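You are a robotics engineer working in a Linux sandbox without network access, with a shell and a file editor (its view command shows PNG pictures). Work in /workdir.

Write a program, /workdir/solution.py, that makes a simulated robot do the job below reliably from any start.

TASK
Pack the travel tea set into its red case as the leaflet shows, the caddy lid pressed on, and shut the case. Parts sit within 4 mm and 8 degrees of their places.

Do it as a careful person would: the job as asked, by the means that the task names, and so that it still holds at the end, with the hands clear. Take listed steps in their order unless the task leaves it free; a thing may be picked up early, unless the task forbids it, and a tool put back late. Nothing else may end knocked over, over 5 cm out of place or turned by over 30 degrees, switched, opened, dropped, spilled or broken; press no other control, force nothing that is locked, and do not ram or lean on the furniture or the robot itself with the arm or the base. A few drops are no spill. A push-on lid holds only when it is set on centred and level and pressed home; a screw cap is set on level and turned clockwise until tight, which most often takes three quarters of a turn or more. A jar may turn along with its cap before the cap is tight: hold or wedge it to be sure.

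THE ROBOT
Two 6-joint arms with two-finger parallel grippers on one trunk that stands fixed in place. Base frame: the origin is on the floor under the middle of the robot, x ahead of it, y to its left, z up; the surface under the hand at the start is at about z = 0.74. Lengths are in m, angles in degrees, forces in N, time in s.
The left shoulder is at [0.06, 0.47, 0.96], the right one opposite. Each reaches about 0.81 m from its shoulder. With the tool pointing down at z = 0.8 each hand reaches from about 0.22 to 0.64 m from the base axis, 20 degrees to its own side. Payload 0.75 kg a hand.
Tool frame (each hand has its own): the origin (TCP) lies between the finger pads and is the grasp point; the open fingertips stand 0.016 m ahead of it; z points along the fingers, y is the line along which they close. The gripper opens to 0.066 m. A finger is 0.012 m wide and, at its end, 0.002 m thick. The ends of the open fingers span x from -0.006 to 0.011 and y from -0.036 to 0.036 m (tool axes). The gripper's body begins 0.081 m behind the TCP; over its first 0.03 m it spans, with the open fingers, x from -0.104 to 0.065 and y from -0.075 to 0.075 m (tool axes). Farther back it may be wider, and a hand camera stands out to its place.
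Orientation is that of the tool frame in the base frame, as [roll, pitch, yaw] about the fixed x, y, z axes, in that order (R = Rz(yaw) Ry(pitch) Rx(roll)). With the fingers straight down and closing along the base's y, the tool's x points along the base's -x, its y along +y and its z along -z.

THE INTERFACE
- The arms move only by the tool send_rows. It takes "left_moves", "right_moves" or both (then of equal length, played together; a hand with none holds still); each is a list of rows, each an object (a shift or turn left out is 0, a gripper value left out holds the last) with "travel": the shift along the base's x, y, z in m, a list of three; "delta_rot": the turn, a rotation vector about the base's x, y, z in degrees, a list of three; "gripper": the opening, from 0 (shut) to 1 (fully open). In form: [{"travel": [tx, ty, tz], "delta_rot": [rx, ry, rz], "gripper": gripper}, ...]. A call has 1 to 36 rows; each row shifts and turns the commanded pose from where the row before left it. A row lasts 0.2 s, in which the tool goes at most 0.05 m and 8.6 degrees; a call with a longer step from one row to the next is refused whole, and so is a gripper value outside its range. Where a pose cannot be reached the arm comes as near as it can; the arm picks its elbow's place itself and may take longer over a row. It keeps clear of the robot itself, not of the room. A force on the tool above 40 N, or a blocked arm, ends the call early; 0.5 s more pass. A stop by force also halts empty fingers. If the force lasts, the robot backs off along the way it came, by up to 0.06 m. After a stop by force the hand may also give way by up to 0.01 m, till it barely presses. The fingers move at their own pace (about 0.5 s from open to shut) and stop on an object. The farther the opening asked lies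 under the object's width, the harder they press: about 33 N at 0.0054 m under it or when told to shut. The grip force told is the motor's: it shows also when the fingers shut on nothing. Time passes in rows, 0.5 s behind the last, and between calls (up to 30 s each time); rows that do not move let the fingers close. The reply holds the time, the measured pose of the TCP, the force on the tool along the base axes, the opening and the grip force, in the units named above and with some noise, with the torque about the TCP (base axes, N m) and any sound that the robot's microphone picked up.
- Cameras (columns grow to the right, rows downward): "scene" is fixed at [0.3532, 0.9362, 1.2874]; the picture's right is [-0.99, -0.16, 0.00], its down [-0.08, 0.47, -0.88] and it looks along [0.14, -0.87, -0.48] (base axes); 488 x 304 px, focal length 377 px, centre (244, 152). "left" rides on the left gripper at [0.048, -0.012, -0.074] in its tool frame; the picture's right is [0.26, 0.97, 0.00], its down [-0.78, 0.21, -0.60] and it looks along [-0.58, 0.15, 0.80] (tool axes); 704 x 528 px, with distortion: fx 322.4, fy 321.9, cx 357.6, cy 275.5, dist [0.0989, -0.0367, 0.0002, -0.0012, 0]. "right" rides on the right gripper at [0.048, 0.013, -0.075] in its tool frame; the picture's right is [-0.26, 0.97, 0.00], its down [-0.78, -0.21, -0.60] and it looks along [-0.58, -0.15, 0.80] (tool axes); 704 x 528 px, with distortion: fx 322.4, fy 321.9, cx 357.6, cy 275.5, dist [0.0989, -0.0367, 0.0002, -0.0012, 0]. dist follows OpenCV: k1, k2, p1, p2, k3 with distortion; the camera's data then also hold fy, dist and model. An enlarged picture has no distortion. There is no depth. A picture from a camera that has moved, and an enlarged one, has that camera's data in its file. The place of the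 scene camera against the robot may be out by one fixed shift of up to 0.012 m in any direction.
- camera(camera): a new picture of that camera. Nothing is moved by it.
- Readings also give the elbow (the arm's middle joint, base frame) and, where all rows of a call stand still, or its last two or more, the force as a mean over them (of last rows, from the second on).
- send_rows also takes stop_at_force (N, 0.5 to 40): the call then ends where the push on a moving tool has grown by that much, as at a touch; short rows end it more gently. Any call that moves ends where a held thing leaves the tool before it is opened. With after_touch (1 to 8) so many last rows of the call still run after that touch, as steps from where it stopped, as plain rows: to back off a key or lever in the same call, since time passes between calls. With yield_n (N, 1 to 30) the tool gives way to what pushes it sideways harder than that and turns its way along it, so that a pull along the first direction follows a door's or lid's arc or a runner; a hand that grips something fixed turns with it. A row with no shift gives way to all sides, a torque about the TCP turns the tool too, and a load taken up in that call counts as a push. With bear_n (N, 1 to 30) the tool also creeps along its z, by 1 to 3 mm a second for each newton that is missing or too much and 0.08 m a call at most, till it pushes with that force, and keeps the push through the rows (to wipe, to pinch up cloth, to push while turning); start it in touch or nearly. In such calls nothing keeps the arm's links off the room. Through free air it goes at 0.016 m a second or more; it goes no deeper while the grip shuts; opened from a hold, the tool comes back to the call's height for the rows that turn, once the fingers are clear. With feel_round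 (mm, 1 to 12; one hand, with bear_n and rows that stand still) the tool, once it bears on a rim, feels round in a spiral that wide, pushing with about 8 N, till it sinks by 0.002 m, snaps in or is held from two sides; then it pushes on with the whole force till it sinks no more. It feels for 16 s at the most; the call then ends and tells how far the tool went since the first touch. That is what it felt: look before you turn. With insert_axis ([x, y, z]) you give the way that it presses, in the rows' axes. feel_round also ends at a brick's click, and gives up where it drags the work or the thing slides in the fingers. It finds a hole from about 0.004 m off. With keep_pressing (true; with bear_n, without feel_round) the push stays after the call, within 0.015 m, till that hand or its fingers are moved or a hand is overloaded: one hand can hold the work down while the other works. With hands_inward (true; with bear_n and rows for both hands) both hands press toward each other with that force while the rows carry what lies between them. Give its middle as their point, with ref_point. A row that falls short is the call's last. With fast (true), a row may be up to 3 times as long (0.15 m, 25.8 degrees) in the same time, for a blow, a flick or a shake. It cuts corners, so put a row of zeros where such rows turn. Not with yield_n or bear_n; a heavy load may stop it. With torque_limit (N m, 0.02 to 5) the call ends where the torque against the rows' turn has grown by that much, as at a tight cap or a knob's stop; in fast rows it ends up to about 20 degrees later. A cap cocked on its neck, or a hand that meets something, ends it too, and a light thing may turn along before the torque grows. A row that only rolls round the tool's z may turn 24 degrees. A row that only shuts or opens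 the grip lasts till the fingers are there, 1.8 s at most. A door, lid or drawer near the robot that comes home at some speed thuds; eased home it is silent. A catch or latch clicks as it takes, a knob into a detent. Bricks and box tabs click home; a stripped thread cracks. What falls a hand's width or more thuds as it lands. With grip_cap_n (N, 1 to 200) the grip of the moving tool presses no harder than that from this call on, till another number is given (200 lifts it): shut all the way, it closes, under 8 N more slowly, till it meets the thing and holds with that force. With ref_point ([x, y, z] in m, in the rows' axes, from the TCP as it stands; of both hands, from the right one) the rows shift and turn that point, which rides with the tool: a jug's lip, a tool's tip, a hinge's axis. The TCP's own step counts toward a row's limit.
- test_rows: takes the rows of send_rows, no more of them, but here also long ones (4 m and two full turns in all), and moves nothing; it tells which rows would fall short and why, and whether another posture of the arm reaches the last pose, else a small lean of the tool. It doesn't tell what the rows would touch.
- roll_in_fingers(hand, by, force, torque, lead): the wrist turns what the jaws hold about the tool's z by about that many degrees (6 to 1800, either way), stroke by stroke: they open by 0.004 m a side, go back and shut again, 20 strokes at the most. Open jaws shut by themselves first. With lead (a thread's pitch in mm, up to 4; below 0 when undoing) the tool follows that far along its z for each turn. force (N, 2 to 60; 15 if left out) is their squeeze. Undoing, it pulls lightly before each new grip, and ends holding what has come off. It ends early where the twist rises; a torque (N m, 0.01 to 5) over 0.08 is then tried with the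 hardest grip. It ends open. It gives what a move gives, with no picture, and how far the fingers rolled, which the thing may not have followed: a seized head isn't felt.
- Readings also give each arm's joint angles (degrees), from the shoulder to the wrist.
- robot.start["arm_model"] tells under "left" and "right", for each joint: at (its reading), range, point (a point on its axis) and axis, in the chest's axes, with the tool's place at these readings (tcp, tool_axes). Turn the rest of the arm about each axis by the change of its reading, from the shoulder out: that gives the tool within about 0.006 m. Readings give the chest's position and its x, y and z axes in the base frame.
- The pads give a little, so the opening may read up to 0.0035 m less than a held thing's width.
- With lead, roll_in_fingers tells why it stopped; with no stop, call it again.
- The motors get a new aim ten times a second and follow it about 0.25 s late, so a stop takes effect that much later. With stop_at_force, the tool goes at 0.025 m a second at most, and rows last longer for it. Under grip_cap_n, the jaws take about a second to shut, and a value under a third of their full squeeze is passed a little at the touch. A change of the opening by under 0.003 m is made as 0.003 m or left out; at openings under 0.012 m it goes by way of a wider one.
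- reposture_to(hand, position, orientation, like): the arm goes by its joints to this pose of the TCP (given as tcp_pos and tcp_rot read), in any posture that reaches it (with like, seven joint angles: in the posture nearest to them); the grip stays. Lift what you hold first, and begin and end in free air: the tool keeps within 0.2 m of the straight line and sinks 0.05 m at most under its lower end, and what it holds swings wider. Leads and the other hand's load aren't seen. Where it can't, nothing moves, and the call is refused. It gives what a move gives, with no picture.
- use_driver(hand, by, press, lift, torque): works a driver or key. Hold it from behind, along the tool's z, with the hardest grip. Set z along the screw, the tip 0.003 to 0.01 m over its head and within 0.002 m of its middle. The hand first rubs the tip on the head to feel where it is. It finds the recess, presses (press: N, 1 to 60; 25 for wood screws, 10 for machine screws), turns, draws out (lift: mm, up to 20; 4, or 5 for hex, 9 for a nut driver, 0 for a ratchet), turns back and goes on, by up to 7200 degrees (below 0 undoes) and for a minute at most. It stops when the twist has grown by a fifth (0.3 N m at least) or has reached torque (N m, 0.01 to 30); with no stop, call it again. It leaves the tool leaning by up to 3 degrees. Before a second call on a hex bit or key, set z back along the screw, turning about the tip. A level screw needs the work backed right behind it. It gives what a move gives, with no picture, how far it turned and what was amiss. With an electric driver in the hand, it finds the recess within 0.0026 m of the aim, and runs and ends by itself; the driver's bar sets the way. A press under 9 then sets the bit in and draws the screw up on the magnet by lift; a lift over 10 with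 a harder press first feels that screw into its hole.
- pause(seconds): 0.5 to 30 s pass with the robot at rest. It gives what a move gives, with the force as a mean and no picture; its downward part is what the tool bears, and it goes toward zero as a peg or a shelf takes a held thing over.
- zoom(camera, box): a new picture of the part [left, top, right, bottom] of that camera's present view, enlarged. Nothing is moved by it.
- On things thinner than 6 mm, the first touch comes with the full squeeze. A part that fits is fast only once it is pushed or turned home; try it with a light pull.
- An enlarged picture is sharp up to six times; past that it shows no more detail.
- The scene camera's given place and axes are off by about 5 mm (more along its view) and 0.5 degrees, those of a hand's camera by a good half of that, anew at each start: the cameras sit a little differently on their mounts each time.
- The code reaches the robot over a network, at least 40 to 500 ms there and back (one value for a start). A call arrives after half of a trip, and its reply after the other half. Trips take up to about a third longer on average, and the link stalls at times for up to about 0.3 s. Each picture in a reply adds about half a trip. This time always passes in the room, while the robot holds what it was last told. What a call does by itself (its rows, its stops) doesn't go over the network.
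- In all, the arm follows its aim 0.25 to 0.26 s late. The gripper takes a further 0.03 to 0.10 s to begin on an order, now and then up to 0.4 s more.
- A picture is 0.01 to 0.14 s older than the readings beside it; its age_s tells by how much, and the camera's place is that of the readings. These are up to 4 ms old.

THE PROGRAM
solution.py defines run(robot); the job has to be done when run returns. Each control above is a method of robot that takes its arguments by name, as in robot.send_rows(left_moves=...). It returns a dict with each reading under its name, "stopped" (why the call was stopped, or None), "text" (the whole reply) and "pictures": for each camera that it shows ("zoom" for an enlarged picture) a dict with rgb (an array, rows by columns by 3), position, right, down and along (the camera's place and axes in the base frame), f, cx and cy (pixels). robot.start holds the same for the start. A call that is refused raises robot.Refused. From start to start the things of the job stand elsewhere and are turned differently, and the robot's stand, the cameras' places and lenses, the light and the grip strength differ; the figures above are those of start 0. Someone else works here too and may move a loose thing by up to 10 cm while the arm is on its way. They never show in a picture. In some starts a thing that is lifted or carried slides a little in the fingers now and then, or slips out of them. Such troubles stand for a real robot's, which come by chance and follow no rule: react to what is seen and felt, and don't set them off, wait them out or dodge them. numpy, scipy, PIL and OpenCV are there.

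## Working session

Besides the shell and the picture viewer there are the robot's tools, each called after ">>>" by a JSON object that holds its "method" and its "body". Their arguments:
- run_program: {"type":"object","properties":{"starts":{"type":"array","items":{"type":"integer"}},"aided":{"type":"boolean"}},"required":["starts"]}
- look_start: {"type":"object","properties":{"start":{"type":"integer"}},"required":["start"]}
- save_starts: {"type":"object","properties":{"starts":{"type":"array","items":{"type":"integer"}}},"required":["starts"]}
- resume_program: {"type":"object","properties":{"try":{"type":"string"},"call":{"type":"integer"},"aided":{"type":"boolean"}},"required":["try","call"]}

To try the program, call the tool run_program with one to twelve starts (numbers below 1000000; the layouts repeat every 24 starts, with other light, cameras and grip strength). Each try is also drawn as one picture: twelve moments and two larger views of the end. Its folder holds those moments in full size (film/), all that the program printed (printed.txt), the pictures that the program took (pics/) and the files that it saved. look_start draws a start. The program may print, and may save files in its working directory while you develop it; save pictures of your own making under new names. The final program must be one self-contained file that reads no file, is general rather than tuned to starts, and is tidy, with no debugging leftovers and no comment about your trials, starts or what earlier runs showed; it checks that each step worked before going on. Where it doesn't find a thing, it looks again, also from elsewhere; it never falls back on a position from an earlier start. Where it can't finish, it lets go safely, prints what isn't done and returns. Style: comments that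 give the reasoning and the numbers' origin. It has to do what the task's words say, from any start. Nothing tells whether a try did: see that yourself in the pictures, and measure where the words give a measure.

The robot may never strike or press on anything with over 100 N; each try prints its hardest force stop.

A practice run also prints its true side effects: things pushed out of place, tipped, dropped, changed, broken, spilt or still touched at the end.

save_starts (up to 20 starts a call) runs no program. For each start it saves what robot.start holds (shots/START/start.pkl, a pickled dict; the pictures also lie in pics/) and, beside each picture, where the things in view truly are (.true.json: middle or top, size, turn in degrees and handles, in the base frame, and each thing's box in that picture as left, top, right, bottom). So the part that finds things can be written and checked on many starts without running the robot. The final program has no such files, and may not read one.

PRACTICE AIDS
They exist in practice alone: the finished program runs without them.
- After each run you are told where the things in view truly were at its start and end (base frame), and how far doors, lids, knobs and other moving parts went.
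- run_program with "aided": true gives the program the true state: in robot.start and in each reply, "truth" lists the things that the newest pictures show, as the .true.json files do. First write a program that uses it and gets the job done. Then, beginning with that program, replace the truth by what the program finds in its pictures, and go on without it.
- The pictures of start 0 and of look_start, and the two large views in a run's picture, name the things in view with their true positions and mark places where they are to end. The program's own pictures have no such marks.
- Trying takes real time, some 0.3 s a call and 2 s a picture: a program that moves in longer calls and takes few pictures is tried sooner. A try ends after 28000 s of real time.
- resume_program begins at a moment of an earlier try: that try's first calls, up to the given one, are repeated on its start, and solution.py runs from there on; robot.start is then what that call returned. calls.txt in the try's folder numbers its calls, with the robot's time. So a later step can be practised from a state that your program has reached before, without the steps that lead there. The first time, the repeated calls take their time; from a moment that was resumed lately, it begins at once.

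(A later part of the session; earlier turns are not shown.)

```bash
cd /workdir && cat src/40_vision.py src/50_finding.py
```

```text
# ---------------------------------------------------------------- pictures

class Lens:
    def __init__(self, picture):
        self.focal = np.array([picture['f'], picture.get('fy', picture['f'])])
        self.centre = np.array([picture['cx'], picture['cy']]) - 0.5     # from pixel edges to indices
        self.distortion = np.array(picture.get('dist', np.zeros(5)), float)
        self.shape = picture['rgb'].shape[:2]

    def pixels(self, points):
        """Where points in the camera's frame appear."""
        depth = np.maximum(points[..., 2], 2 * MM)
        x, y = points[..., 0] / depth, points[..., 1] / depth
        k1, k2, p1, p2, k3 = self.distortion
        r2 = np.minimum(x * x + y * y, 2.2)     # the formula only holds up to the picture's corners
        gain = 1 + r2 * (k1 + r2 * (k2 + r2 * k3))
        near_x, near_y = np.clip(x, -1.5, 1.5), np.clip(y, -1.5, 1.5)
        return np.stack([x * gain + 2 * p1 * near_x * near_y + p2 * (r2 + 2 * near_x ** 2),
                         y * gain + 2 * p2 * near_x * near_y + p1 * (r2 + 2 * near_y ** 2)],
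                        -1) * self.focal + self.centre

    def free_of(self, bodies):
        """A mask of the pixels that none of these convex bodies (their corners) covers."""
        mask = np.ones(self.shape, np.uint8)
        for corners in bodies:
            ahead, behind = corners[corners[:, 2] >= 5 * MM], corners[corners[:, 2] < 5 * MM]
            if len(ahead) == 0:
                continue
            # What lies behind the camera is cut off.
            share = (ahead[:, None, 2:] - 5 * MM) / (ahead[:, None, 2:] - behind[:, 2:])
            cuts = (ahead[:, None] + share * (behind - ahead[:, None])).reshape(-1, 3)
            hull = cv2.convexHull(np.round(self.pixels(np.r_[ahead, cuts])).astype(np.int32))
            cv2.fillConvexPoly(mask, hull, 0)
        return cv2.erode(mask, np.ones((7, 7), np.uint8), borderValue=0)


def camera_pose(picture):
    axes = np.c_[picture['right'], picture['down'], picture['along']]
    return frame(picture['position'], Rotation.from_matrix(axes).as_matrix())


def sample(image, pixels):
    """The image's values at the pixels; zero outside it."""
    flat = pixels.reshape(-1, 2).astype(np.float32)
    padded = np.resize(flat, (-(-len(flat) // 1000), 1000, 2))      # remap takes a map of limited sides
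    values = cv2.remap(image, padded, None, cv2.INTER_LINEAR)
    return values.reshape(-1, *image.shape[2:])[:len(flat)].reshape(pixels.shape[:-1] + image.shape[2:])


def strength(change, signed):
    """How strong an edge is; signed, only one that gets brighter counts."""
    return change[..., 1] if signed else norm(change) / np.sqrt(3)


def finger_bodies(arm):
    """The two fingers' corners in the frame of the hand's camera."""
    to_eye = inverse(arm.eye) @ arm.tool
    return [carry(to_eye, finger_corners(arm.opening, side, levels))
            for side in (-1, 1) for levels in ((-0.5, 56), (56, 66, 74))]


class View:
    """A new picture from a hand's camera, with the calibrated pose that it was taken from."""

    def __init__(self, arm):
        picture = arm.robot.camera(camera=arm.side)['pictures'][arm.side]
        # The arm creeps on after a move, so its pose is taken from the picture's own data.
        arm.joints = arm.joints_for(camera_pose(picture) @ inverse(arm.mount), 0 * arm.errors)
        self.arm, self.lens, self.joints = arm, arm.lens, arm.joints
        self.eye, self.tool = arm.eye, arm.tool
        self.fingers = finger_bodies(arm)
        self.free = self.lens.free_of(self.fingers)
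        if arm.held:
            arm.held.pose = self.tool @ arm.hold
        # Edges are judged by ratios, which are the same in light and in shade. The 12 grey
        # levels keep the grain of dark places down.
        self.image = cv2.GaussianBlur(np.asarray(picture['rgb'], np.float32), (0, 0), 0.9) + 12

    def pixels(self, points):
        return self.lens.pixels((points - self.eye[:3, 3]) @ self.eye[:3, :3])

    def mask(self, solids):
        """From now on, leaves out what these solids and the fingers cover."""
        to_eye = inverse(self.eye)
        self.free = self.lens.free_of(self.fingers + [carry(to_eye, solid.corners()) for solid in solids])
        return self

    def colours(self, points):
        """The logarithms of the colours at those of the points that can be seen."""
        pixels = self.pixels(points)
        return np.log(sample(self.image, pixels)[sample(self.free, pixels) > 0])

    def trace(self, outline, pose):
        """An outline's pixels, the unit normals there, and which of its samples can be seen."""
        back = np.swapaxes(pose[..., :3, :3], -1, -2)
        points = carry(pose, outline[:, 0])
        pixels = self.pixels(points)
        along = self.pixels(points + 1e-4 * outline[:, 1] @ back) - pixels
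        normals = along[..., ::-1] * [-1, 1] / (norm(along)[..., None] + 1e-12)
        faces = np.sum((self.eye[:3, 3] - points) * (outline[:, 2] @ back), -1) > 0
        return pixels, normals, faces & (sample(self.free, pixels) > 0)

    def change(self, pixels, normals, width):
        """By what share each colour changes across each pixel.

        The pixels come in rows, each of which is held against its mean brightness.
        """
        after, before = (sample(self.image, pixels + side * width * normals) for side in (1, -1))
        return 2 * (after - before) / (np.mean(after + before, -2, keepdims=True) + 1)

    def edges_near(self, outline, pose, reach, signed):
        """Looks across the outline, up to reach pixels, for the strongest edge at each sample."""
        pixels, normals, seen = self.trace(outline, pose)
        offsets = span(reach + 0.5, 0.5)
        # Five probes side by side, over 3 mm of the edge, even out the grain.
        abreast = self.pixels(carry(pose, outline[:, 0] + span(1.4, 0.7)[:, None, None] * MM * outline[:, 1]))
        probes = abreast[:, :, None] + offsets[:, None] * normals[:, None]
        steps = strength(self.change(probes, normals[:, None], 1.0).mean(0), signed) * sample(self.free, probes[2])
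        best = np.argmax(steps * (1 - 0.4 * (offsets / offsets[-1]) ** 2), 1)
        inner = np.clip(best, 1, len(offsets) - 2)
        before, peak, after = (steps[np.arange(len(best)), inner + k] for k in (-1, 0, 1))
        offset = offsets[inner] + 0.25 * np.clip((before - after) / (before - 2 * peak + after - 1e-9), -2, 2)
        found = seen & (best == inner) & (peak > 0.035)     # above the grain
        return pixels + offset[:, None] * normals, normals, found, seen


class Fit:
    """An outline laid on the edges in some views: its pose, and how many samples bear it out.

    spread tells how far the pose may be from the guess, along and about the guess's own axes.
    """

    def __init__(self, views, outline, guess, spread, reaches=(4, 3, 2), signed=False):
        six, spread = np.zeros(6), np.array(spread, float)
        for reach in reaches:
            edges = [view.edges_near(outline, guess @ small_move(six), reach, signed) for view in views]
            for _ in range(3):              # Gauss-Newton steps in which stray edges count for little
                poses = guess @ small_move(six + np.r_[np.zeros((1, 6)), 1e-5 * np.eye(6)])
                gaps = np.concatenate([
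                    np.sum((view.pixels(carry(poses, outline[found, 0])) - at[found]) * normals[found], -1)
                    for view, (at, normals, found, _) in zip(views, edges)], 1)
                slopes = (gaps[1:] - gaps[0]) / 1e-5
                weighted = slopes / (1 + (gaps[0] / (0.25 * reach)) ** 2)
                # Doubt is the pose's covariance if each sample were a pixel off.
                self.doubt = np.linalg.inv(weighted @ slopes.T + np.diag(spread ** -2))
                six -= self.doubt @ (weighted @ gaps[0] + six / spread ** 2)
        self.pose = guess @ small_move(six)
        self.seen = sum(int(edge[3].sum()) for edge in edges)
        # An edge bears the outline out if it lies within a pixel of it, or 0.4 mm from close by.
        nearest = min(norm(view.eye[:3, 3] - self.pose[:3, 3]) for view in views)
        self.hits = int(np.sum(np.abs(gaps[0]) < max(0.9, 0.4 * MM * views[0].lens.focal[0] / nearest)))
        self.share = self.hits / max(self.seen, 1)


def ranked(views, outline, poses, width):
    """Many poses, first those in which the outline lies on the most edges, give or take width pixels."""
    total, count = np.zeros(len(poses)), np.zeros(len(poses))
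    for view in views:
        for first in range(0, len(poses), 1500):
            some = slice(first, first + 1500)
            pixels, normals, seen = view.trace(outline, poses[some])
            steps = strength(view.change(pixels[..., None, :], normals[..., None, :], width), False)[..., 0]
            total[some] += np.sum(seen * steps / (steps + 0.15), 1)
            count[some] += seen.sum(1)
    return poses[np.argsort(-total / (count + 0.3 * len(outline)))]


def locate(views, outline, poses, width, spread):
    """The best fit from any of the likeliest poses; a single start may take a rim's one side for the other."""
    fits = []
    for guess in ranked(views, outline[::2], poses, width)[:1 + 11 // len(views)]:
        fits.append(Fit(views, outline, guess, spread, (width + 1.5, 2.5, 2)))
        if fits[-1].share > 0.8:
            break
    return max(fits, key=lambda fit: fit.hits)


class Chart:
    """A level patch of the room, onto which pictures are drawn as seen from straight above."""

    def __init__(self, low, high, cell):
        self.cell = cell
        xs, ys = (np.arange(low[k], high[k], cell) for k in (0, 1))
        self.places = grid(xs, ys).reshape(len(xs), len(ys), 2)

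    def draw(self, view, z):
        """The logarithms of the view's colours at height z, and where they could be seen."""
        pixels = view.pixels(np.dstack([self.places, np.full(self.places.shape[:2], z)])).astype(np.float32)
        return (np.log(cv2.remap(view.image, pixels, None, cv2.INTER_LINEAR, borderMode=cv2.BORDER_REPLICATE)),
                cv2.remap(view.free, pixels, None, cv2.INTER_NEAREST).astype(np.float32))

    def edges(self, views, z):
        """The views' edges at height z, added up: cosine and sine of twice their bearing, and the weight.

        Only edges that truly lie at that height fall on the same cells in all views.
        """
        total = np.zeros((3, *self.places.shape[:2]), np.float32)
        for view in views:
            colours, seen = self.draw(view, z)
            dy, dx = (cv2.Sobel(colours, -1, *order, scale=1 / 8) for order in ((1, 0), (0, 1)))
            xx, yy, xy = (cv2.transform(product, np.ones((1, 3)) / 3) for product in (dx * dx, dy * dy, dx * dy))
            height = view.eye[2, 3] - z
            far = np.hypot(norm(self.places - view.eye[:2, 3]), height)
            weight = seen * np.minimum(1, 0.25 * height / far ** 2) ** 2    # less where pixels are coarse
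            total += weight * np.array([xx - yy, 2 * xy, xx + yy + 0.002]) / (xx + yy + 0.002)
        return total

    def kernel(self, outline, values=1):
        """A level outline as a kernel for correlate, which then gives a mean over its samples."""
        half = int(np.abs(outline[:, 0, :2]).max() / self.cell) + 2
        kernel = np.zeros((2 * half + 1, 2 * half + 1))
        np.add.at(kernel, tuple((np.round(outline[:, 0, :2] / self.cell).astype(int) + half).T), values)
        return kernel / len(outline)

    def match(self, edges, outline):
        """For a level outline laid on each cell: how well the edges follow it, from -1 to 1."""
        bearing = 2 * np.arctan2(outline[:, 1, 0], -outline[:, 1, 1])
        cos, sin, weight = (correlate(layer, self.kernel(outline, values))
                            for layer, values in zip(edges, (np.cos(bearing), np.sin(bearing), 1)))
        return (cos + sin) / (weight + 0.25)

    def peaks(self, score, count):
        """The cells of the highest peaks."""
        tops = np.where(score == cv2.dilate(score, np.ones((15, 15))), score, -1)
        return list(zip(*np.unravel_index(np.argsort(-tops, None)[:count], score.shape)))


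def correlate(layer, kernel):
    return cv2.filter2D(layer.astype(np.float32), -1, kernel.astype(np.float32), borderType=cv2.BORDER_CONSTANT)


# ---------------------------------------------------------------- finding the case

ANY_POSE = [0.03] * 3 + [8 * DEG] * 3       # a spread that covers an uncalibrated camera


def foam_pattern(places):
    """1 on the bright foam, -1 in its cut-outs and on the red rim, 0 beyond the case."""
    foam = np.all(np.abs(places) < FOAM_HALF, -1)
    for hole in HOLES.values():
        foam &= norm(places - hole[:2]) > hole[2]
    for slot in SLOTS.values():
        foam &= np.any(np.abs(places - slot[:2]) > slot[2:4], -1)
    return (2.0 * foam - 1) * np.all(np.abs(places) < CASE_HALF, -1)


def search_case(view):
    """Looks for the foam all over a view. Returns the likeliest fits, the best first."""
    chart = Chart((0.1, -0.6), (1.0, 0.6), 4 * MM)
    colours, seen = chart.draw(view, FOAM_TOP)
    around = cv2.GaussianBlur(colours[..., 1] * seen, (0, 0), 7) / (cv2.GaussianBlur(seen, (0, 0), 7) + 1e-3)
    contrast = np.tanh((colours[..., 1] - around) / 0.15) * seen
    side = span(0.196, chart.cell)
    offsets = grid(side, side).reshape(len(side), len(side), 2)
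    guesses = []
    for yaw in np.arange(0, 360, 5) * DEG:
        score = correlate(contrast, foam_pattern(offsets @ turn('z', yaw)[:2, :2]))
        guesses.append((score.max(), yaw, *chart.places.reshape(-1, 2)[score.argmax()]))
    fits = [Fit([view], FOAM_OUTLINE, upright((x, y, FOAM_TOP), yaw), ANY_POSE,
                (widest, widest, 10, 8, 5, 3, 3), signed=True)
            for _, yaw, x, y in sorted(guesses, reverse=True)[:5] for widest in (10, 20)]
    return sorted(fits, key=lambda fit: -fit.hits)



def foam_colour(view, case):
    """The logarithms of the foam's colour in a view that shows it."""
    places = grid(span(FOAM_HALF[0], 0.01), span(FOAM_HALF[1], 0.01), (0,))
    return np.median(view.colours(carry(case, places[foam_pattern(places[:, :2]) > 0])), 0)


# ---------------------------------------------------------------- finding the other things

STANDING = [0.01, 0.01, 1 * MM, 0.1 * DEG, 0.1 * DEG, 5 * DEG]     # the spread of a thing on a known level


def search_leaflet(views):
    """The pose in which the leaflet covers the most paper in all views, or None."""
    chart = Chart((0.4, -1.0), (1.25, 1.0), 6 * MM)
    rows = []
    for share in np.linspace(0.02, 0.98, 5):
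        row = line(LEAFLET * (-1, share, share), LEAFLET * (1, share, share), chart.cell)
        paper = 0
        for view in views:
            colours, seen = chart.draw(view, TABLE + row[0, 0, 2])
            # Paper has more blue than the foam; wood and walls have about half as much.
            paper += seen * np.tanh((cv2.morphologyEx(colours[..., 2], cv2.MORPH_CLOSE, np.ones((9, 9)))
                                     - view.arm.white[2] + 0.15) / 0.1)
        rows.append((row, paper))
    guesses = []
    for yaw in np.arange(-180, 0, 2) * DEG:
        score = sum(correlate(paper, chart.kernel(moved(row, upright((0, 0, 0), yaw)))) for row, paper in rows)
        guesses.append((score.max() / len(rows), yaw, *chart.places.reshape(-1, 2)[score.argmax()]))
    score, yaw, x, y = max(guesses)
    corners = LEAFLET * [(-1, 0, 0), (1, 0, 0), (1, 1, 1), (-1, 1, 1)]
    outline = np.concatenate([line(corners[k], corners[k - 1], 0.01) for k in range(4)])
    fit = Fit(views, outline, upright((x, y, TABLE), yaw), STANDING, (20, 14, 8, 5), signed=True)
    note('leaflet', score, x / MM, y / MM, yaw / DEG, fit.share, fit.pose[:3, 3] / MM, yaw_of(fit.pose) / DEG)  #DEV
    return fit.pose if score > 1 else None


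def search_table(views):
    """The table's top as a solid: the rectangle that takes in the most wood and the least else."""
    chart = Chart((0.05, -0.9), (1.2, 0.72), 4 * MM)
    wood = np.zeros(chart.places.shape[:2], np.float32)
    for view in views:
        colours, seen = chart.draw(view, TABLE)
        warmth = colours[..., 0] - colours[..., 2]
        central = (seen > 0) & np.all(np.abs(chart.places - (0.55, 0)) < (0.2, 0.55), -1)
        if central.sum() > 1000:            # red over blue is 0.25 lower on walls and floor
            wood += seen * np.tanh((warmth - np.median(warmth[central]) + 0.125) / 0.04)

    def best_run(values):
        sums = np.r_[0, np.cumsum(values - 1e-3)]
        end = np.argmax(sums - np.minimum.accumulate(sums))
        return slice(np.argmin(sums[:end + 1]), end)

    tops = []
    for yaw in span(10, 0.5) * DEG:
        turned = sample(wood, ((chart.places @ turn('z', -yaw)[:2, :2] - chart.places[0, 0]) / chart.cell)[..., ::-1])
        xs = slice(len(wood) // 3, len(wood) * 2 // 3)
        for _ in range(2):
            ys = best_run(turned[xs].sum(0))
            xs = best_run(turned[:, ys].sum(1))
        low, high = chart.places[xs.start, ys.start], chart.places[xs.stop - 1, ys.stop - 1]
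        tops.append((turned[xs, ys].sum(), Solid.between(upright((0, 0, TABLE), yaw), (*low, -1), (*high, 1))))
    return max(tops, key=lambda top: top[0])[1]


def walls_round(table):
    """Walls stand 2 cm off the table's edges; all but the robot's side are taken to have one."""
    x, y = table.half[:2] + 15 * MM
    return [Solid.between(table.pose, (*low, -1), (*high, 1))
            for low, high in (((x, -2), (2, 2)), ((-2, y), (2, 2)), ((-2, -2), (2, -y)))]


def off_colour(views, part, pose):
    """How far the hue seen at that pose is from the part's."""
    widest = part.shape[part.shape[:, 0].argmax()]
    points = carry(pose, grid(span(0.7, 0.14), span(0.7, 0.14), (0.5, 0.7, 0.9)) * widest[[0, -2, -1]])
    colours = np.concatenate([view.colours(points) - view.arm.white for view in views])
    if len(colours) == 0:
        return 1.0
    return norm(np.median(colours[:, ::2] - colours[:, 1:2], 0) - HUES[part.kind])


def search_parts(views, parts, chart, floor=TABLE):
    """Poses in which such parts may stand on that floor, as (score, kind, pose), the likeliest first."""
    edges_at = functools.cache(lambda z: chart.edges(views, floor + z))
    finds = []
    for part in {part.kind: part for part in parts}.values():
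        if part.is_bar:
            top, yaws = part.outline[part.outline[:, 0, 2] >= part.height], np.arange(0, 180, 3) * DEG
            scores = np.array([chart.match(edges_at(part.height), moved(top, upright((0, 0, 0), yaw))) for yaw in yaws])
        else:
            yaws = [0.0]
            scores = np.average([[chart.match(edges_at(z), circle(radius, 0, count=128))] for radius, z in part.rims],
                                0, [radius for radius, _ in part.rims])
        for i, j in chart.peaks(scores.max(0), 14):
            pose = upright((*chart.places[i, j], floor), yaws[scores[:, i, j].argmax()])
            # Gloss shifts a hue by up to 0.1; those of different stuffs lie 0.2 or more apart.
            finds.append((scores[:, i, j].max() - 2 * max(off_colour(views, part, pose) - 0.08, 0), part.kind, pose))
    return sorted((find for find in finds if find[0] > 0.2), key=lambda find: -find[0])


def fit_standing(views, part, guess, swing=np.pi):
    """Fits a part that stands upright near the guess, turned from it by up to swing."""
    outline = part.outline
    nearest = min(norm(view.eye[:3, 3] - guess[:3, 3]) for view in views)
    width = np.clip(1.5 * MM * views[0].lens.focal[0] / nearest, 1, 4)
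    shifts = span(6 * MM, 1.5 * MM)
    if part.is_bar:
        across = small_move(grid((0,), shifts, (0,), (0,), (0,), span(6, 1.5) * DEG))
        guess = locate(views, outline, guess @ across, width, STANDING).pose
        # Only the ends tell how far along the bar lies, and which way round.
        along = small_move(grid(span(6 * MM + 7 * MM * swing, MM), (0,), (0,), (0,), (0,), span(swing, np.pi)))
        guess = ranked(views, outline[np.abs(outline[:, 1, 0]) < 0.5], guess @ along, 1.5)[0]
    else:
        guess = locate(views, outline, guess @ frame(grid(shifts, shifts, (0,))), width, STANDING).pose
    if part.spout is not None:
        guess = ranked(views, part.spout, guess @ upright((0, 0, 0), span(swing, 2 * DEG)), 1.5)[0]
    return Fit(views, part.edges(), guess, STANDING, (3, 2))
```

```bash
cd /workdir && cat src/60_scene.py
```

```text
# ---------------------------------------------------------------- the scene and moving in it

SKY = TABLE + 0.30                          # the open lid and the leaflet stay below this
LOW_THINGS = Solid.between(np.eye(4), (0.15, -0.9, TABLE), (1.1, 0.9, TABLE + 0.07))    # wherever the parts stand
SIGHTING_NOISE = np.array([0.25 * MM] * 3 + [0.07 * DEG] * 3)   # mostly the readings' rounding


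class Scene:
    """What is known of the things on the table, and how the arms get about among them."""

    def __init__(self, robot):
        self.robot = robot
        self.arms = [Arm(robot, 'right'), Arm(robot, 'left')]
        # The robot's own deck, and each arm's foot and waist on it.
        self.body = [Solid.between(np.eye(4), (-0.3, -0.6, TABLE), (0.176, 0.6, 0.838))] + [
            Solid.between(frame(arm.shoulder), (-radius, -radius, -0.13), (radius, radius, top), True)
            for arm in self.arms for radius, top in ((0.11, -0.1), (0.065, 0.05))]
        self.case = None
        self.lid_angle = LID_OPEN
        self.parts = tea_set()
        # Until the table has been surveyed, all that might stand on it counts as being there,
        # and the hands keep within the width of the robot's own stand.
        self.fixtures = [Solid.between(np.eye(4), (0.15, -0.9, TABLE), (1.1, 0.9, SKY - 0.02))]
        self.table = Solid.between(np.eye(4), (0.2, -0.6, 0), (0.85, 0.6, 2))
        self.busy = self.arms[0]            # the arm that was last sent somewhere
        self.random = np.random.default_rng(0)

    def solids(self, without=()):
        solids = self.body + self.fixtures + walls_round(self.table)
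        if self.case is not None:
            tray, *lid, handle = case_solids(self.case, self.lid_angle)
            for name, pieces in (('tray', [tray]), ('lid', lid), ('handle', [handle])):
                solids += pieces * (name not in without)
        for part in self.parts:
            if part.pose is not None and part not in without:
                solids += part.solids()
            elif part.pose is None and part.lost_at is not None and 'lost' not in without:
                size = 0.1 + part.radius
                solids.append(Solid.between(frame(part.lost_at), (-size, -size, 0), (size, size, part.height), True))
        return solids

    def put_case(self, pose):
        """Notes a new pose of the case; what is packed goes along with it."""
        pose = upright(pose[:3, 3], yaw_of(pose))
        for part in self.parts:
            if part.packed:
                part.pose = pose @ inverse(self.case) @ part.pose
        self.case = pose

    @contextlib.contextmanager
    def supposing(self, case=None, lid_angle=None, gone=(), more=()):
        """For planning: the scene with the case or its lid elsewhere, some parts gone or more solids."""
        before = self.case, self.lid_angle, self.fixtures, [part.pose for part in self.parts]
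        if case is not None:
            self.put_case(case)
        if lid_angle is not None:
            self.lid_angle = lid_angle
        self.fixtures = self.fixtures + list(more)
        for part in gone:
            part.pose = None
        try:
            yield
        finally:
            self.case, self.lid_angle, self.fixtures, poses = before
            for part, pose in zip(self.parts, poses):
                part.pose = pose

    def loose_parts(self):
        return [part for part in self.parts if part.pose is not None and not part.packed
                and all(part is not arm.held for arm in self.arms)]

    # -- paths

    @staticmethod
    def polar(arm, tool):
        """A tool pose as heading, range and height from the shoulder, swing off plumb, and roll."""
        x, y, _ = tool[:3, 3] - arm.shoulder
        heading = np.arctan2(y, x)
        rotation = turn('z', -heading) @ tool[:3, :3] @ DOWN
        return np.r_[heading, np.hypot(x, y), tool[2, 3], Rotation.from_matrix(rotation).as_euler('YXZ')]

    @staticmethod
    def sweep(arm, stations):
        """Tool poses through polar stations. Such a way stays in reach and never overwinds the wrist."""
        per_step = np.array([2.4 * DEG, 0.02, 0.02, 4 * DEG, 4 * DEG, 4 * DEG])
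        polars = np.concatenate([np.linspace(a, b, 2 * int(norm((b - a) / per_step) / 2) + 3)[1:]
                                 for a, b in zip(stations, stations[1:]) if np.any(a != b)])
        heading, reach, z, pitch, lean, roll = polars.T
        place = np.c_[arm.shoulder[0] + reach * np.cos(heading), arm.shoulder[1] + reach * np.sin(heading), z]
        return frame(place, turn('z', heading) @ turn('y', pitch) @ turn('x', lean) @ turn('z', roll) @ DOWN)

    def detours(self, start, goal):
        """Lists of stations from start to goal, the low and short ones first."""
        yield [start, goal]
        for z in np.arange(max(start[2], goal[2]), SKY + 0.12, 0.02):
            above = [np.r_[end[:2], z, end[3:]] for end in (start, goal)]
            yield [start, *above, goal]
            for reach in (0.5, 0.42, 0.34):
                if reach < max(start[1], goal[1]):
                    drawn_in = [np.r_[end[0], min(reach, end[1]), end[2:]] for end in above]
                    lifted = [np.r_[end[:2], min(z, end[2] + 0.08), end[3:]] for end in (start, goal)]
                    yield [start, lifted[0], *drawn_in, lifted[1], goal]
        scatter = np.array([0.2, 0.06, 0.03, 0.2, 0.1, 0.5])
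        for _ in range(250):
            lift = np.r_[0, 0, self.random.uniform(0, 0.1), 0, 0, 0]
            middle = [end + lift + scatter * self.random.normal((0, -1, 1, 0, 0, 0)) for end in (start, goal)]
            yield [start, start + lift / 2, *middle, goal + lift / 2, goal]

    def route(self, arm, tool, opening):
        """The lowest way to a tool pose that keeps clear of everything."""
        solids = self.solids(without=[arm.held])
        load = arm.held.corners(arm.hold) if arm.held else None
        ends = np.array([arm.tool, tool])
        at_ends = arm.clearance(ends, solids, opening, load)
        least_leeway = min(0.0, *arm.leeway(ends)) - 0.3 * DEG
        best, best_lack = None, 8 * MM
        for stations in self.detours(self.polar(arm, ends[0]), self.polar(arm, tool)):
            tools = self.sweep(arm, stations)
            if arm.leeway(tools).min() < least_leeway or np.abs(np.diff(arm.joints_for(tools), axis=0)).max() > 1:
                continue
            # The moving arm strays by about 1 cm; less room will do only where an end has less.
            from_ends = norm(tools[:, None, :3, 3] - ends[:, :3, 3])
            wanted = np.minimum(18 * MM, (at_ends - MM + 0.1 * from_ends).min(1))
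            lack = np.max(wanted - arm.clearance(tools, solids, opening, load))
            if lack < best_lack:
                best, best_lack = tools[1::2], lack
            if lack <= 0:
                break
        if best is None:
            raise Trouble(f'the {arm.side} arm has no clear way')
        return best

    def travel(self, arm, tool, opening=None):
        """Moves a hand through free air, the other arm first out of its way."""
        for other in self.arms:
            if other is not arm and self.in_the_way(other, arm, tool):
                self.park(other)
        self.busy = arm
        arm.follow(self.route(arm, tool, max(arm.opening, opening or 0)), opening, 0.6 if arm.held else 1.0)

    @staticmethod
    def in_the_way(other, arm, tool):
        """Hands are 0.12 m in radius; the idle one keeps twice that and more to its own side."""
        furthest = max(other.outward * tool[1, 3], other.outward * arm.tool[1, 3])
        return other.outward * other.tool[1, 3] < min(furthest + 0.32, 0.45)

    def park(self, arm):
        """Draws the hand back to before its own shoulder."""
        tools = frame(grid((arm.shoulder[0] + 0.24,), (arm.shoulder[1],), (TABLE + 0.18, SKY + 0.04)), DOWN)
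        low_is_free = arm.clearance(tools, self.solids(), arm.opening)[0] > 0.03
        self.busy = arm
        arm.follow(self.route(arm, tools[0 if low_is_free else 1], arm.opening))

    # -- choosing where to look from

    def viewpoints(self, arm, targets, distances, count=500):
        """Random reachable and free tool poses from which the camera points at one of the targets."""
        uniform = self.random.uniform
        targets = targets[self.random.integers(len(targets), size=count)]
        heading = np.arctan2(*(targets - arm.shoulder).T[1::-1]) + uniform(-110, 110, count) * DEG
        rotations = tool_rotation(heading, uniform(-30, 35, count) * DEG, uniform(-30, 30, count) * DEG)
        # The picture is free of the fingers above its middle.
        sight = carry(inverse(arm.tool) @ arm.eye, uniform(*distances, (count, 1)) * [0, -0.28, 0.96])
        tools = frame(targets - (rotations @ sight[..., None])[..., 0], rotations)
        tools = tools[(arm.leeway(tools) > 4 * DEG) & (tools[:, 2, 3] > TABLE + 0.06) & (tools[:, 0, 3] > 0.2)]
        load = arm.held.corners(arm.hold) if arm.held else None
        return tools[arm.clearance(tools, self.solids(without=[arm.held]), FULL_OPEN, load) > 30 * MM]

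    def sight_of(self, arm, tools, points):
        """For each tool pose and point, 0 if it is hidden, else the sine of the view's steepness."""
        eyes = tools @ inverse(arm.tool) @ arm.eye
        free = arm.lens.free_of(finger_bodies(arm))
        free = cv2.erode(free, np.ones((25, 25), np.uint8), borderValue=0)
        seen = sample(free, arm.lens.pixels(carry(inverse(eyes), points))) > 0
        if self.case is not None:
            lid = Solid.between(lid_pose(self.case, self.lid_angle), (-CASE_HALF[0], -2 * CASE_HALF[1], 0),
                                (CASE_HALF[0], 0, LID_DEPTH))
            seen &= ~lid.hides(eyes[:, None, :3, 3], points)
        rays = eyes[:, None, :3, 3] - points
        return seen * rays[..., 2] / norm(rays)

    def tour(self, arm, tools):
        """Visits the tool poses, always the nearest next, and yields a view from each."""
        tools = list(tools)
        while tools:
            ways = [np.abs(arm.joints_for(tool) - arm.joints).max() for tool in tools]
            try:
                self.travel(arm, tools.pop(int(np.argmin(ways))), None if arm.held else FULL_OPEN)
            except Trouble as trouble:
                print('A view is left out:', trouble)
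                continue
            view = View(arm)
            yield view.mask(case_solids(self.case, self.lid_angle)[1:] + (arm.held.solids() if arm.held else []))

    def scan(self, arm, points, count, distances, earlier=()):
        """Up to count views that, with the earlier ones, show each point twice or more, steeply."""
        def worth_of(who, poses):
            ranges = norm((poses @ inverse(who.tool) @ who.eye)[:, None, :3, 3] - points)
            return self.sight_of(who, poses, points) ** 2 * np.minimum(1, 0.35 / ranges)

        tools = self.viewpoints(arm, points, distances, 2500) if len(points) else []
        if len(tools) == 0:
            return []
        eyes, worth = (tools @ inverse(arm.tool) @ arm.eye)[:, :3, 3], worth_of(arm, tools)
        # Views that need little twist of the wrist are quicker to reach.
        ease = 1 - 0.12 * np.abs(arm.joints_for(tools)[:, 5] - arm.joints[5])
        covered, chosen = sum((worth_of(view.arm, view.tool[None])[0] for view in earlier), np.zeros(len(points))), []
        for _ in range(count):
            chosen.append(int(np.argmax(ease * (worth @ np.exp(-2 * covered)))))
            covered += worth[chosen[-1]]
            ease = ease * np.minimum(1, norm(eyes - eyes[chosen[-1]]) / 0.07)   # apart, they give depth
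        return list(self.tour(arm, tools[sorted(set(chosen))]))

    # -- finding things

    def look_round(self, earlier):
        """Views of the whole table from both hands, most of all of what the earlier ones missed."""
        points = grid(np.arange(0.22, 0.82, 0.035), span(0.65, 0.035), (TABLE + 0.02,))
        points = points[case_solids(self.case)[0].distance(points) > 0.01]
        return [view for arm in self.arms[::-1]
                for view in self.scan(arm, points[arm.outward * (points[:, 1] - self.case[1, 3]) > -0.03],
                                      7, (0.25, 0.5), earlier)]

    def survey(self):
        """Finds the table's edges, the leaflet and all parts."""
        views = []
        for _ in range(4):
            views += self.look_round(views)
            self.table, leaflet = search_table(views), search_leaflet(views)
            self.identify(views, Chart((0.18, -0.75), (0.9, 0.7), 1.5 * MM))
            missing = [part.name for part in self.parts if part.pose is None]
            if leaflet is not None:
                self.fixtures = [leaflet_solid(leaflet)] + [LOW_THINGS] * bool(missing)
                if not missing:
                    return
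        raise Trouble('not found: ' + ', '.join(missing or ['leaflet']))

    def identify(self, views, chart):
        """Gives each part whose place isn't known the likeliest find that no other part stands on."""
        finds = []
        for score, kind, pose in search_parts(views, [part for part in self.parts if part.pose is None], chart):
            fit = fit_standing(views, next(part for part in self.parts if part.kind == kind), pose)
            finds.append((score * fit.share, kind, fit.pose))
            note('find', kind, score, fit.share, fit.pose[:3, 3] / MM)  #DEV
        for score, kind, pose in sorted(finds, key=lambda find: -find[0]):
            wanted = [part for part in self.parts if part.kind == kind and part.pose is None]
            taken = case_solids(self.case)[:1] + [solid for part in self.parts if part.pose is not None
                                                  for solid in part.solids()]
            if wanted and score > 0.1 and min(solid.distance(pose[:3, 3] + 0.01 * UP) for solid in taken) > 7 * MM:
                wanted[0].pose, wanted[0].lost_at = pose, None
                note('taken', kind, score)  #DEV

    # -- calibration

    def calibrate(self):
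        """Finds the case, and from views of it each arm's errors."""
        sightings = []
        for arm in self.arms:
            if arm.tool[2, 3] < SKY + 0.04:
                arm.follow(frame((*arm.tool[:2, 3], SKY + 0.05), DOWN))
        for arm in self.arms:
            view, fit = self.find_case(arm)
            self.case = upright((*fit.pose[:2, 3], FOAM_TOP), yaw_of(fit.pose))
            sightings.append((arm, view.joints, inverse(view.eye) @ fit.pose))
            self.adjust(sightings)
            whites = [foam_colour(view, fit.pose)]
            # Of tall things only the leaflet is left, which stands behind the parts.
            self.fixtures = [LOW_THINGS, Solid.between(np.eye(4), (0.62, -0.9, TABLE), (1.1, 0.9, SKY - 0.03))]
            for _ in range(4):
                missing = 11 - sum(sighting[0] is arm for sighting in sightings)
                for view in self.tour(arm, self.telling_views(arm, sightings, min(missing, 7))):
                    fit = Fit([view], FOAM_OUTLINE, self.case, ANY_POSE, (10, 8, 5, 3, 3), signed=True)
                    if fit.share < 0.8:
                        fit = search_case(view)[0]
                    if fit.hits > 150 and fit.share > 0.7:
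                        sightings.append((arm, view.joints, inverse(view.eye) @ fit.pose))
                        self.adjust(sightings)
                        whites.append(foam_colour(view, fit.pose))
            arm.white = np.median(whites, 0)
            if len(whites) < 6:
                raise Trouble(f'the {arm.side} hand cannot see the case well enough')

    def find_case(self, arm):
        """Looks from one place after another until the foam shows. Returns the view and the fit."""
        targets = grid(np.arange(0.35, 0.7, 0.05), span(0.25, 0.05), (FOAM_TOP,))
        for attempt in range(12):
            view = View(arm)
            fit = search_case(view)[0]
            # Turned end for end, the outline still finds the border, but no more than a third of its edges.
            if fit.hits > 170 and fit.share > 0.5:
                return view, fit
            if self.case is not None and attempt < 4:
                wanted = carry(self.case, FOAM_OUTLINE[::4, 0])
            else:
                wanted = targets[norm(targets - targets[self.random.integers(len(targets))]) < 0.25]
            tools = self.viewpoints(arm, wanted, (0.3, 0.55), 1500)
            if len(tools):
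                self.travel(arm, tools[np.argmax(self.sight_of(arm, tools, wanted).sum(1))])
        raise Trouble('the case is nowhere to be seen')

    def telling_views(self, arm, sightings, count):
        """Tool poses with a good view of the foam, picked to tell the most about the arm's errors."""
        if count <= 0:
            return []
        edges = carry(self.case, FOAM_OUTLINE[::4, 0])
        tools = self.viewpoints(arm, (edges + 2 * self.case[:3, 3]) / 3, (0.17, 0.48), 4000)
        sight = self.sight_of(arm, tools, edges)
        tools = tools[np.argsort(-np.minimum(sight, 0.7).mean(1))[:max(len(tools) // 3, 20)]]
        known = [joints for who, joints, _ in sightings if who is arm]
        joints = np.r_[known, arm.joints_for(tools)]
        seen_as = inverse(arm.eye_at(joints, arm.errors)) @ self.case
        slopes = np.stack([as_six(inverse(self.case) @ arm.eye_at(joints, arm.errors + 0.01 * change) @ seen_as)
                           for change in np.diag(ERROR_SPREAD)], 1) / (0.01 * SIGHTING_NOISE)
        gains = slopes @ np.swapaxes(slopes, 1, 2)
        information = np.eye(len(ERROR_SPREAD)) + gains[:len(known)].sum(0)
        chosen = []
        for _ in range(min(count, len(tools))):
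            chosen.append(int(np.argmax(np.linalg.slogdet(information + gains[len(known):])[1])))
            information = information + gains[len(known) + chosen[-1]]
        return tools[sorted(set(chosen))]

    def adjust(self, sightings):
        """Finds the arms' errors and the case's pose that best explain all sightings of the foam."""
        size = len(ERROR_SPREAD)

        def misfit(values):
            case = upright((*values[-3:-1], FOAM_TOP), values[-1])
            gaps = []
            for arm, errors in zip(self.arms, values[:-3].reshape(2, size)):
                gaps.append(errors / ERROR_SPREAD)
                own = [sighting[1:] for sighting in sightings if sighting[0] is arm]
                if own:
                    joints, seen_as = map(np.array, zip(*own))
                    gaps.append(np.ravel(as_six(inverse(case) @ arm.eye_at(joints, errors) @ seen_as)
                                         / SIGHTING_NOISE))
                    # The fingertips are known to lie within some millimetres of their reading.
                    true, read = (arm.links(joints[0], share * errors)[1][:3, 3] for share in (1, 0))
                    gaps.append((true - read) / (7 * MM))
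            return np.concatenate(gaps)

        start = np.r_[self.arms[0].errors, self.arms[1].errors, self.case[:2, 3], yaw_of(self.case)]
        result = least_squares(misfit, start, x_scale=np.r_[ERROR_SPREAD, ERROR_SPREAD, 0.01, 0.01, 0.05],
                               loss='soft_l1', f_scale=3, max_nfev=25)
        self.arms[0].errors, self.arms[1].errors = result.x[:-3].reshape(2, size)
        self.case = upright((*result.x[-3:-1], FOAM_TOP), result.x[-1])
        if len(sightings) % 11 == 0: note('adjust', len(sightings), rms=np.sqrt(np.mean(result.fun ** 2)), case=result.x[-3:] / [MM, MM, DEG])  #DEV
```

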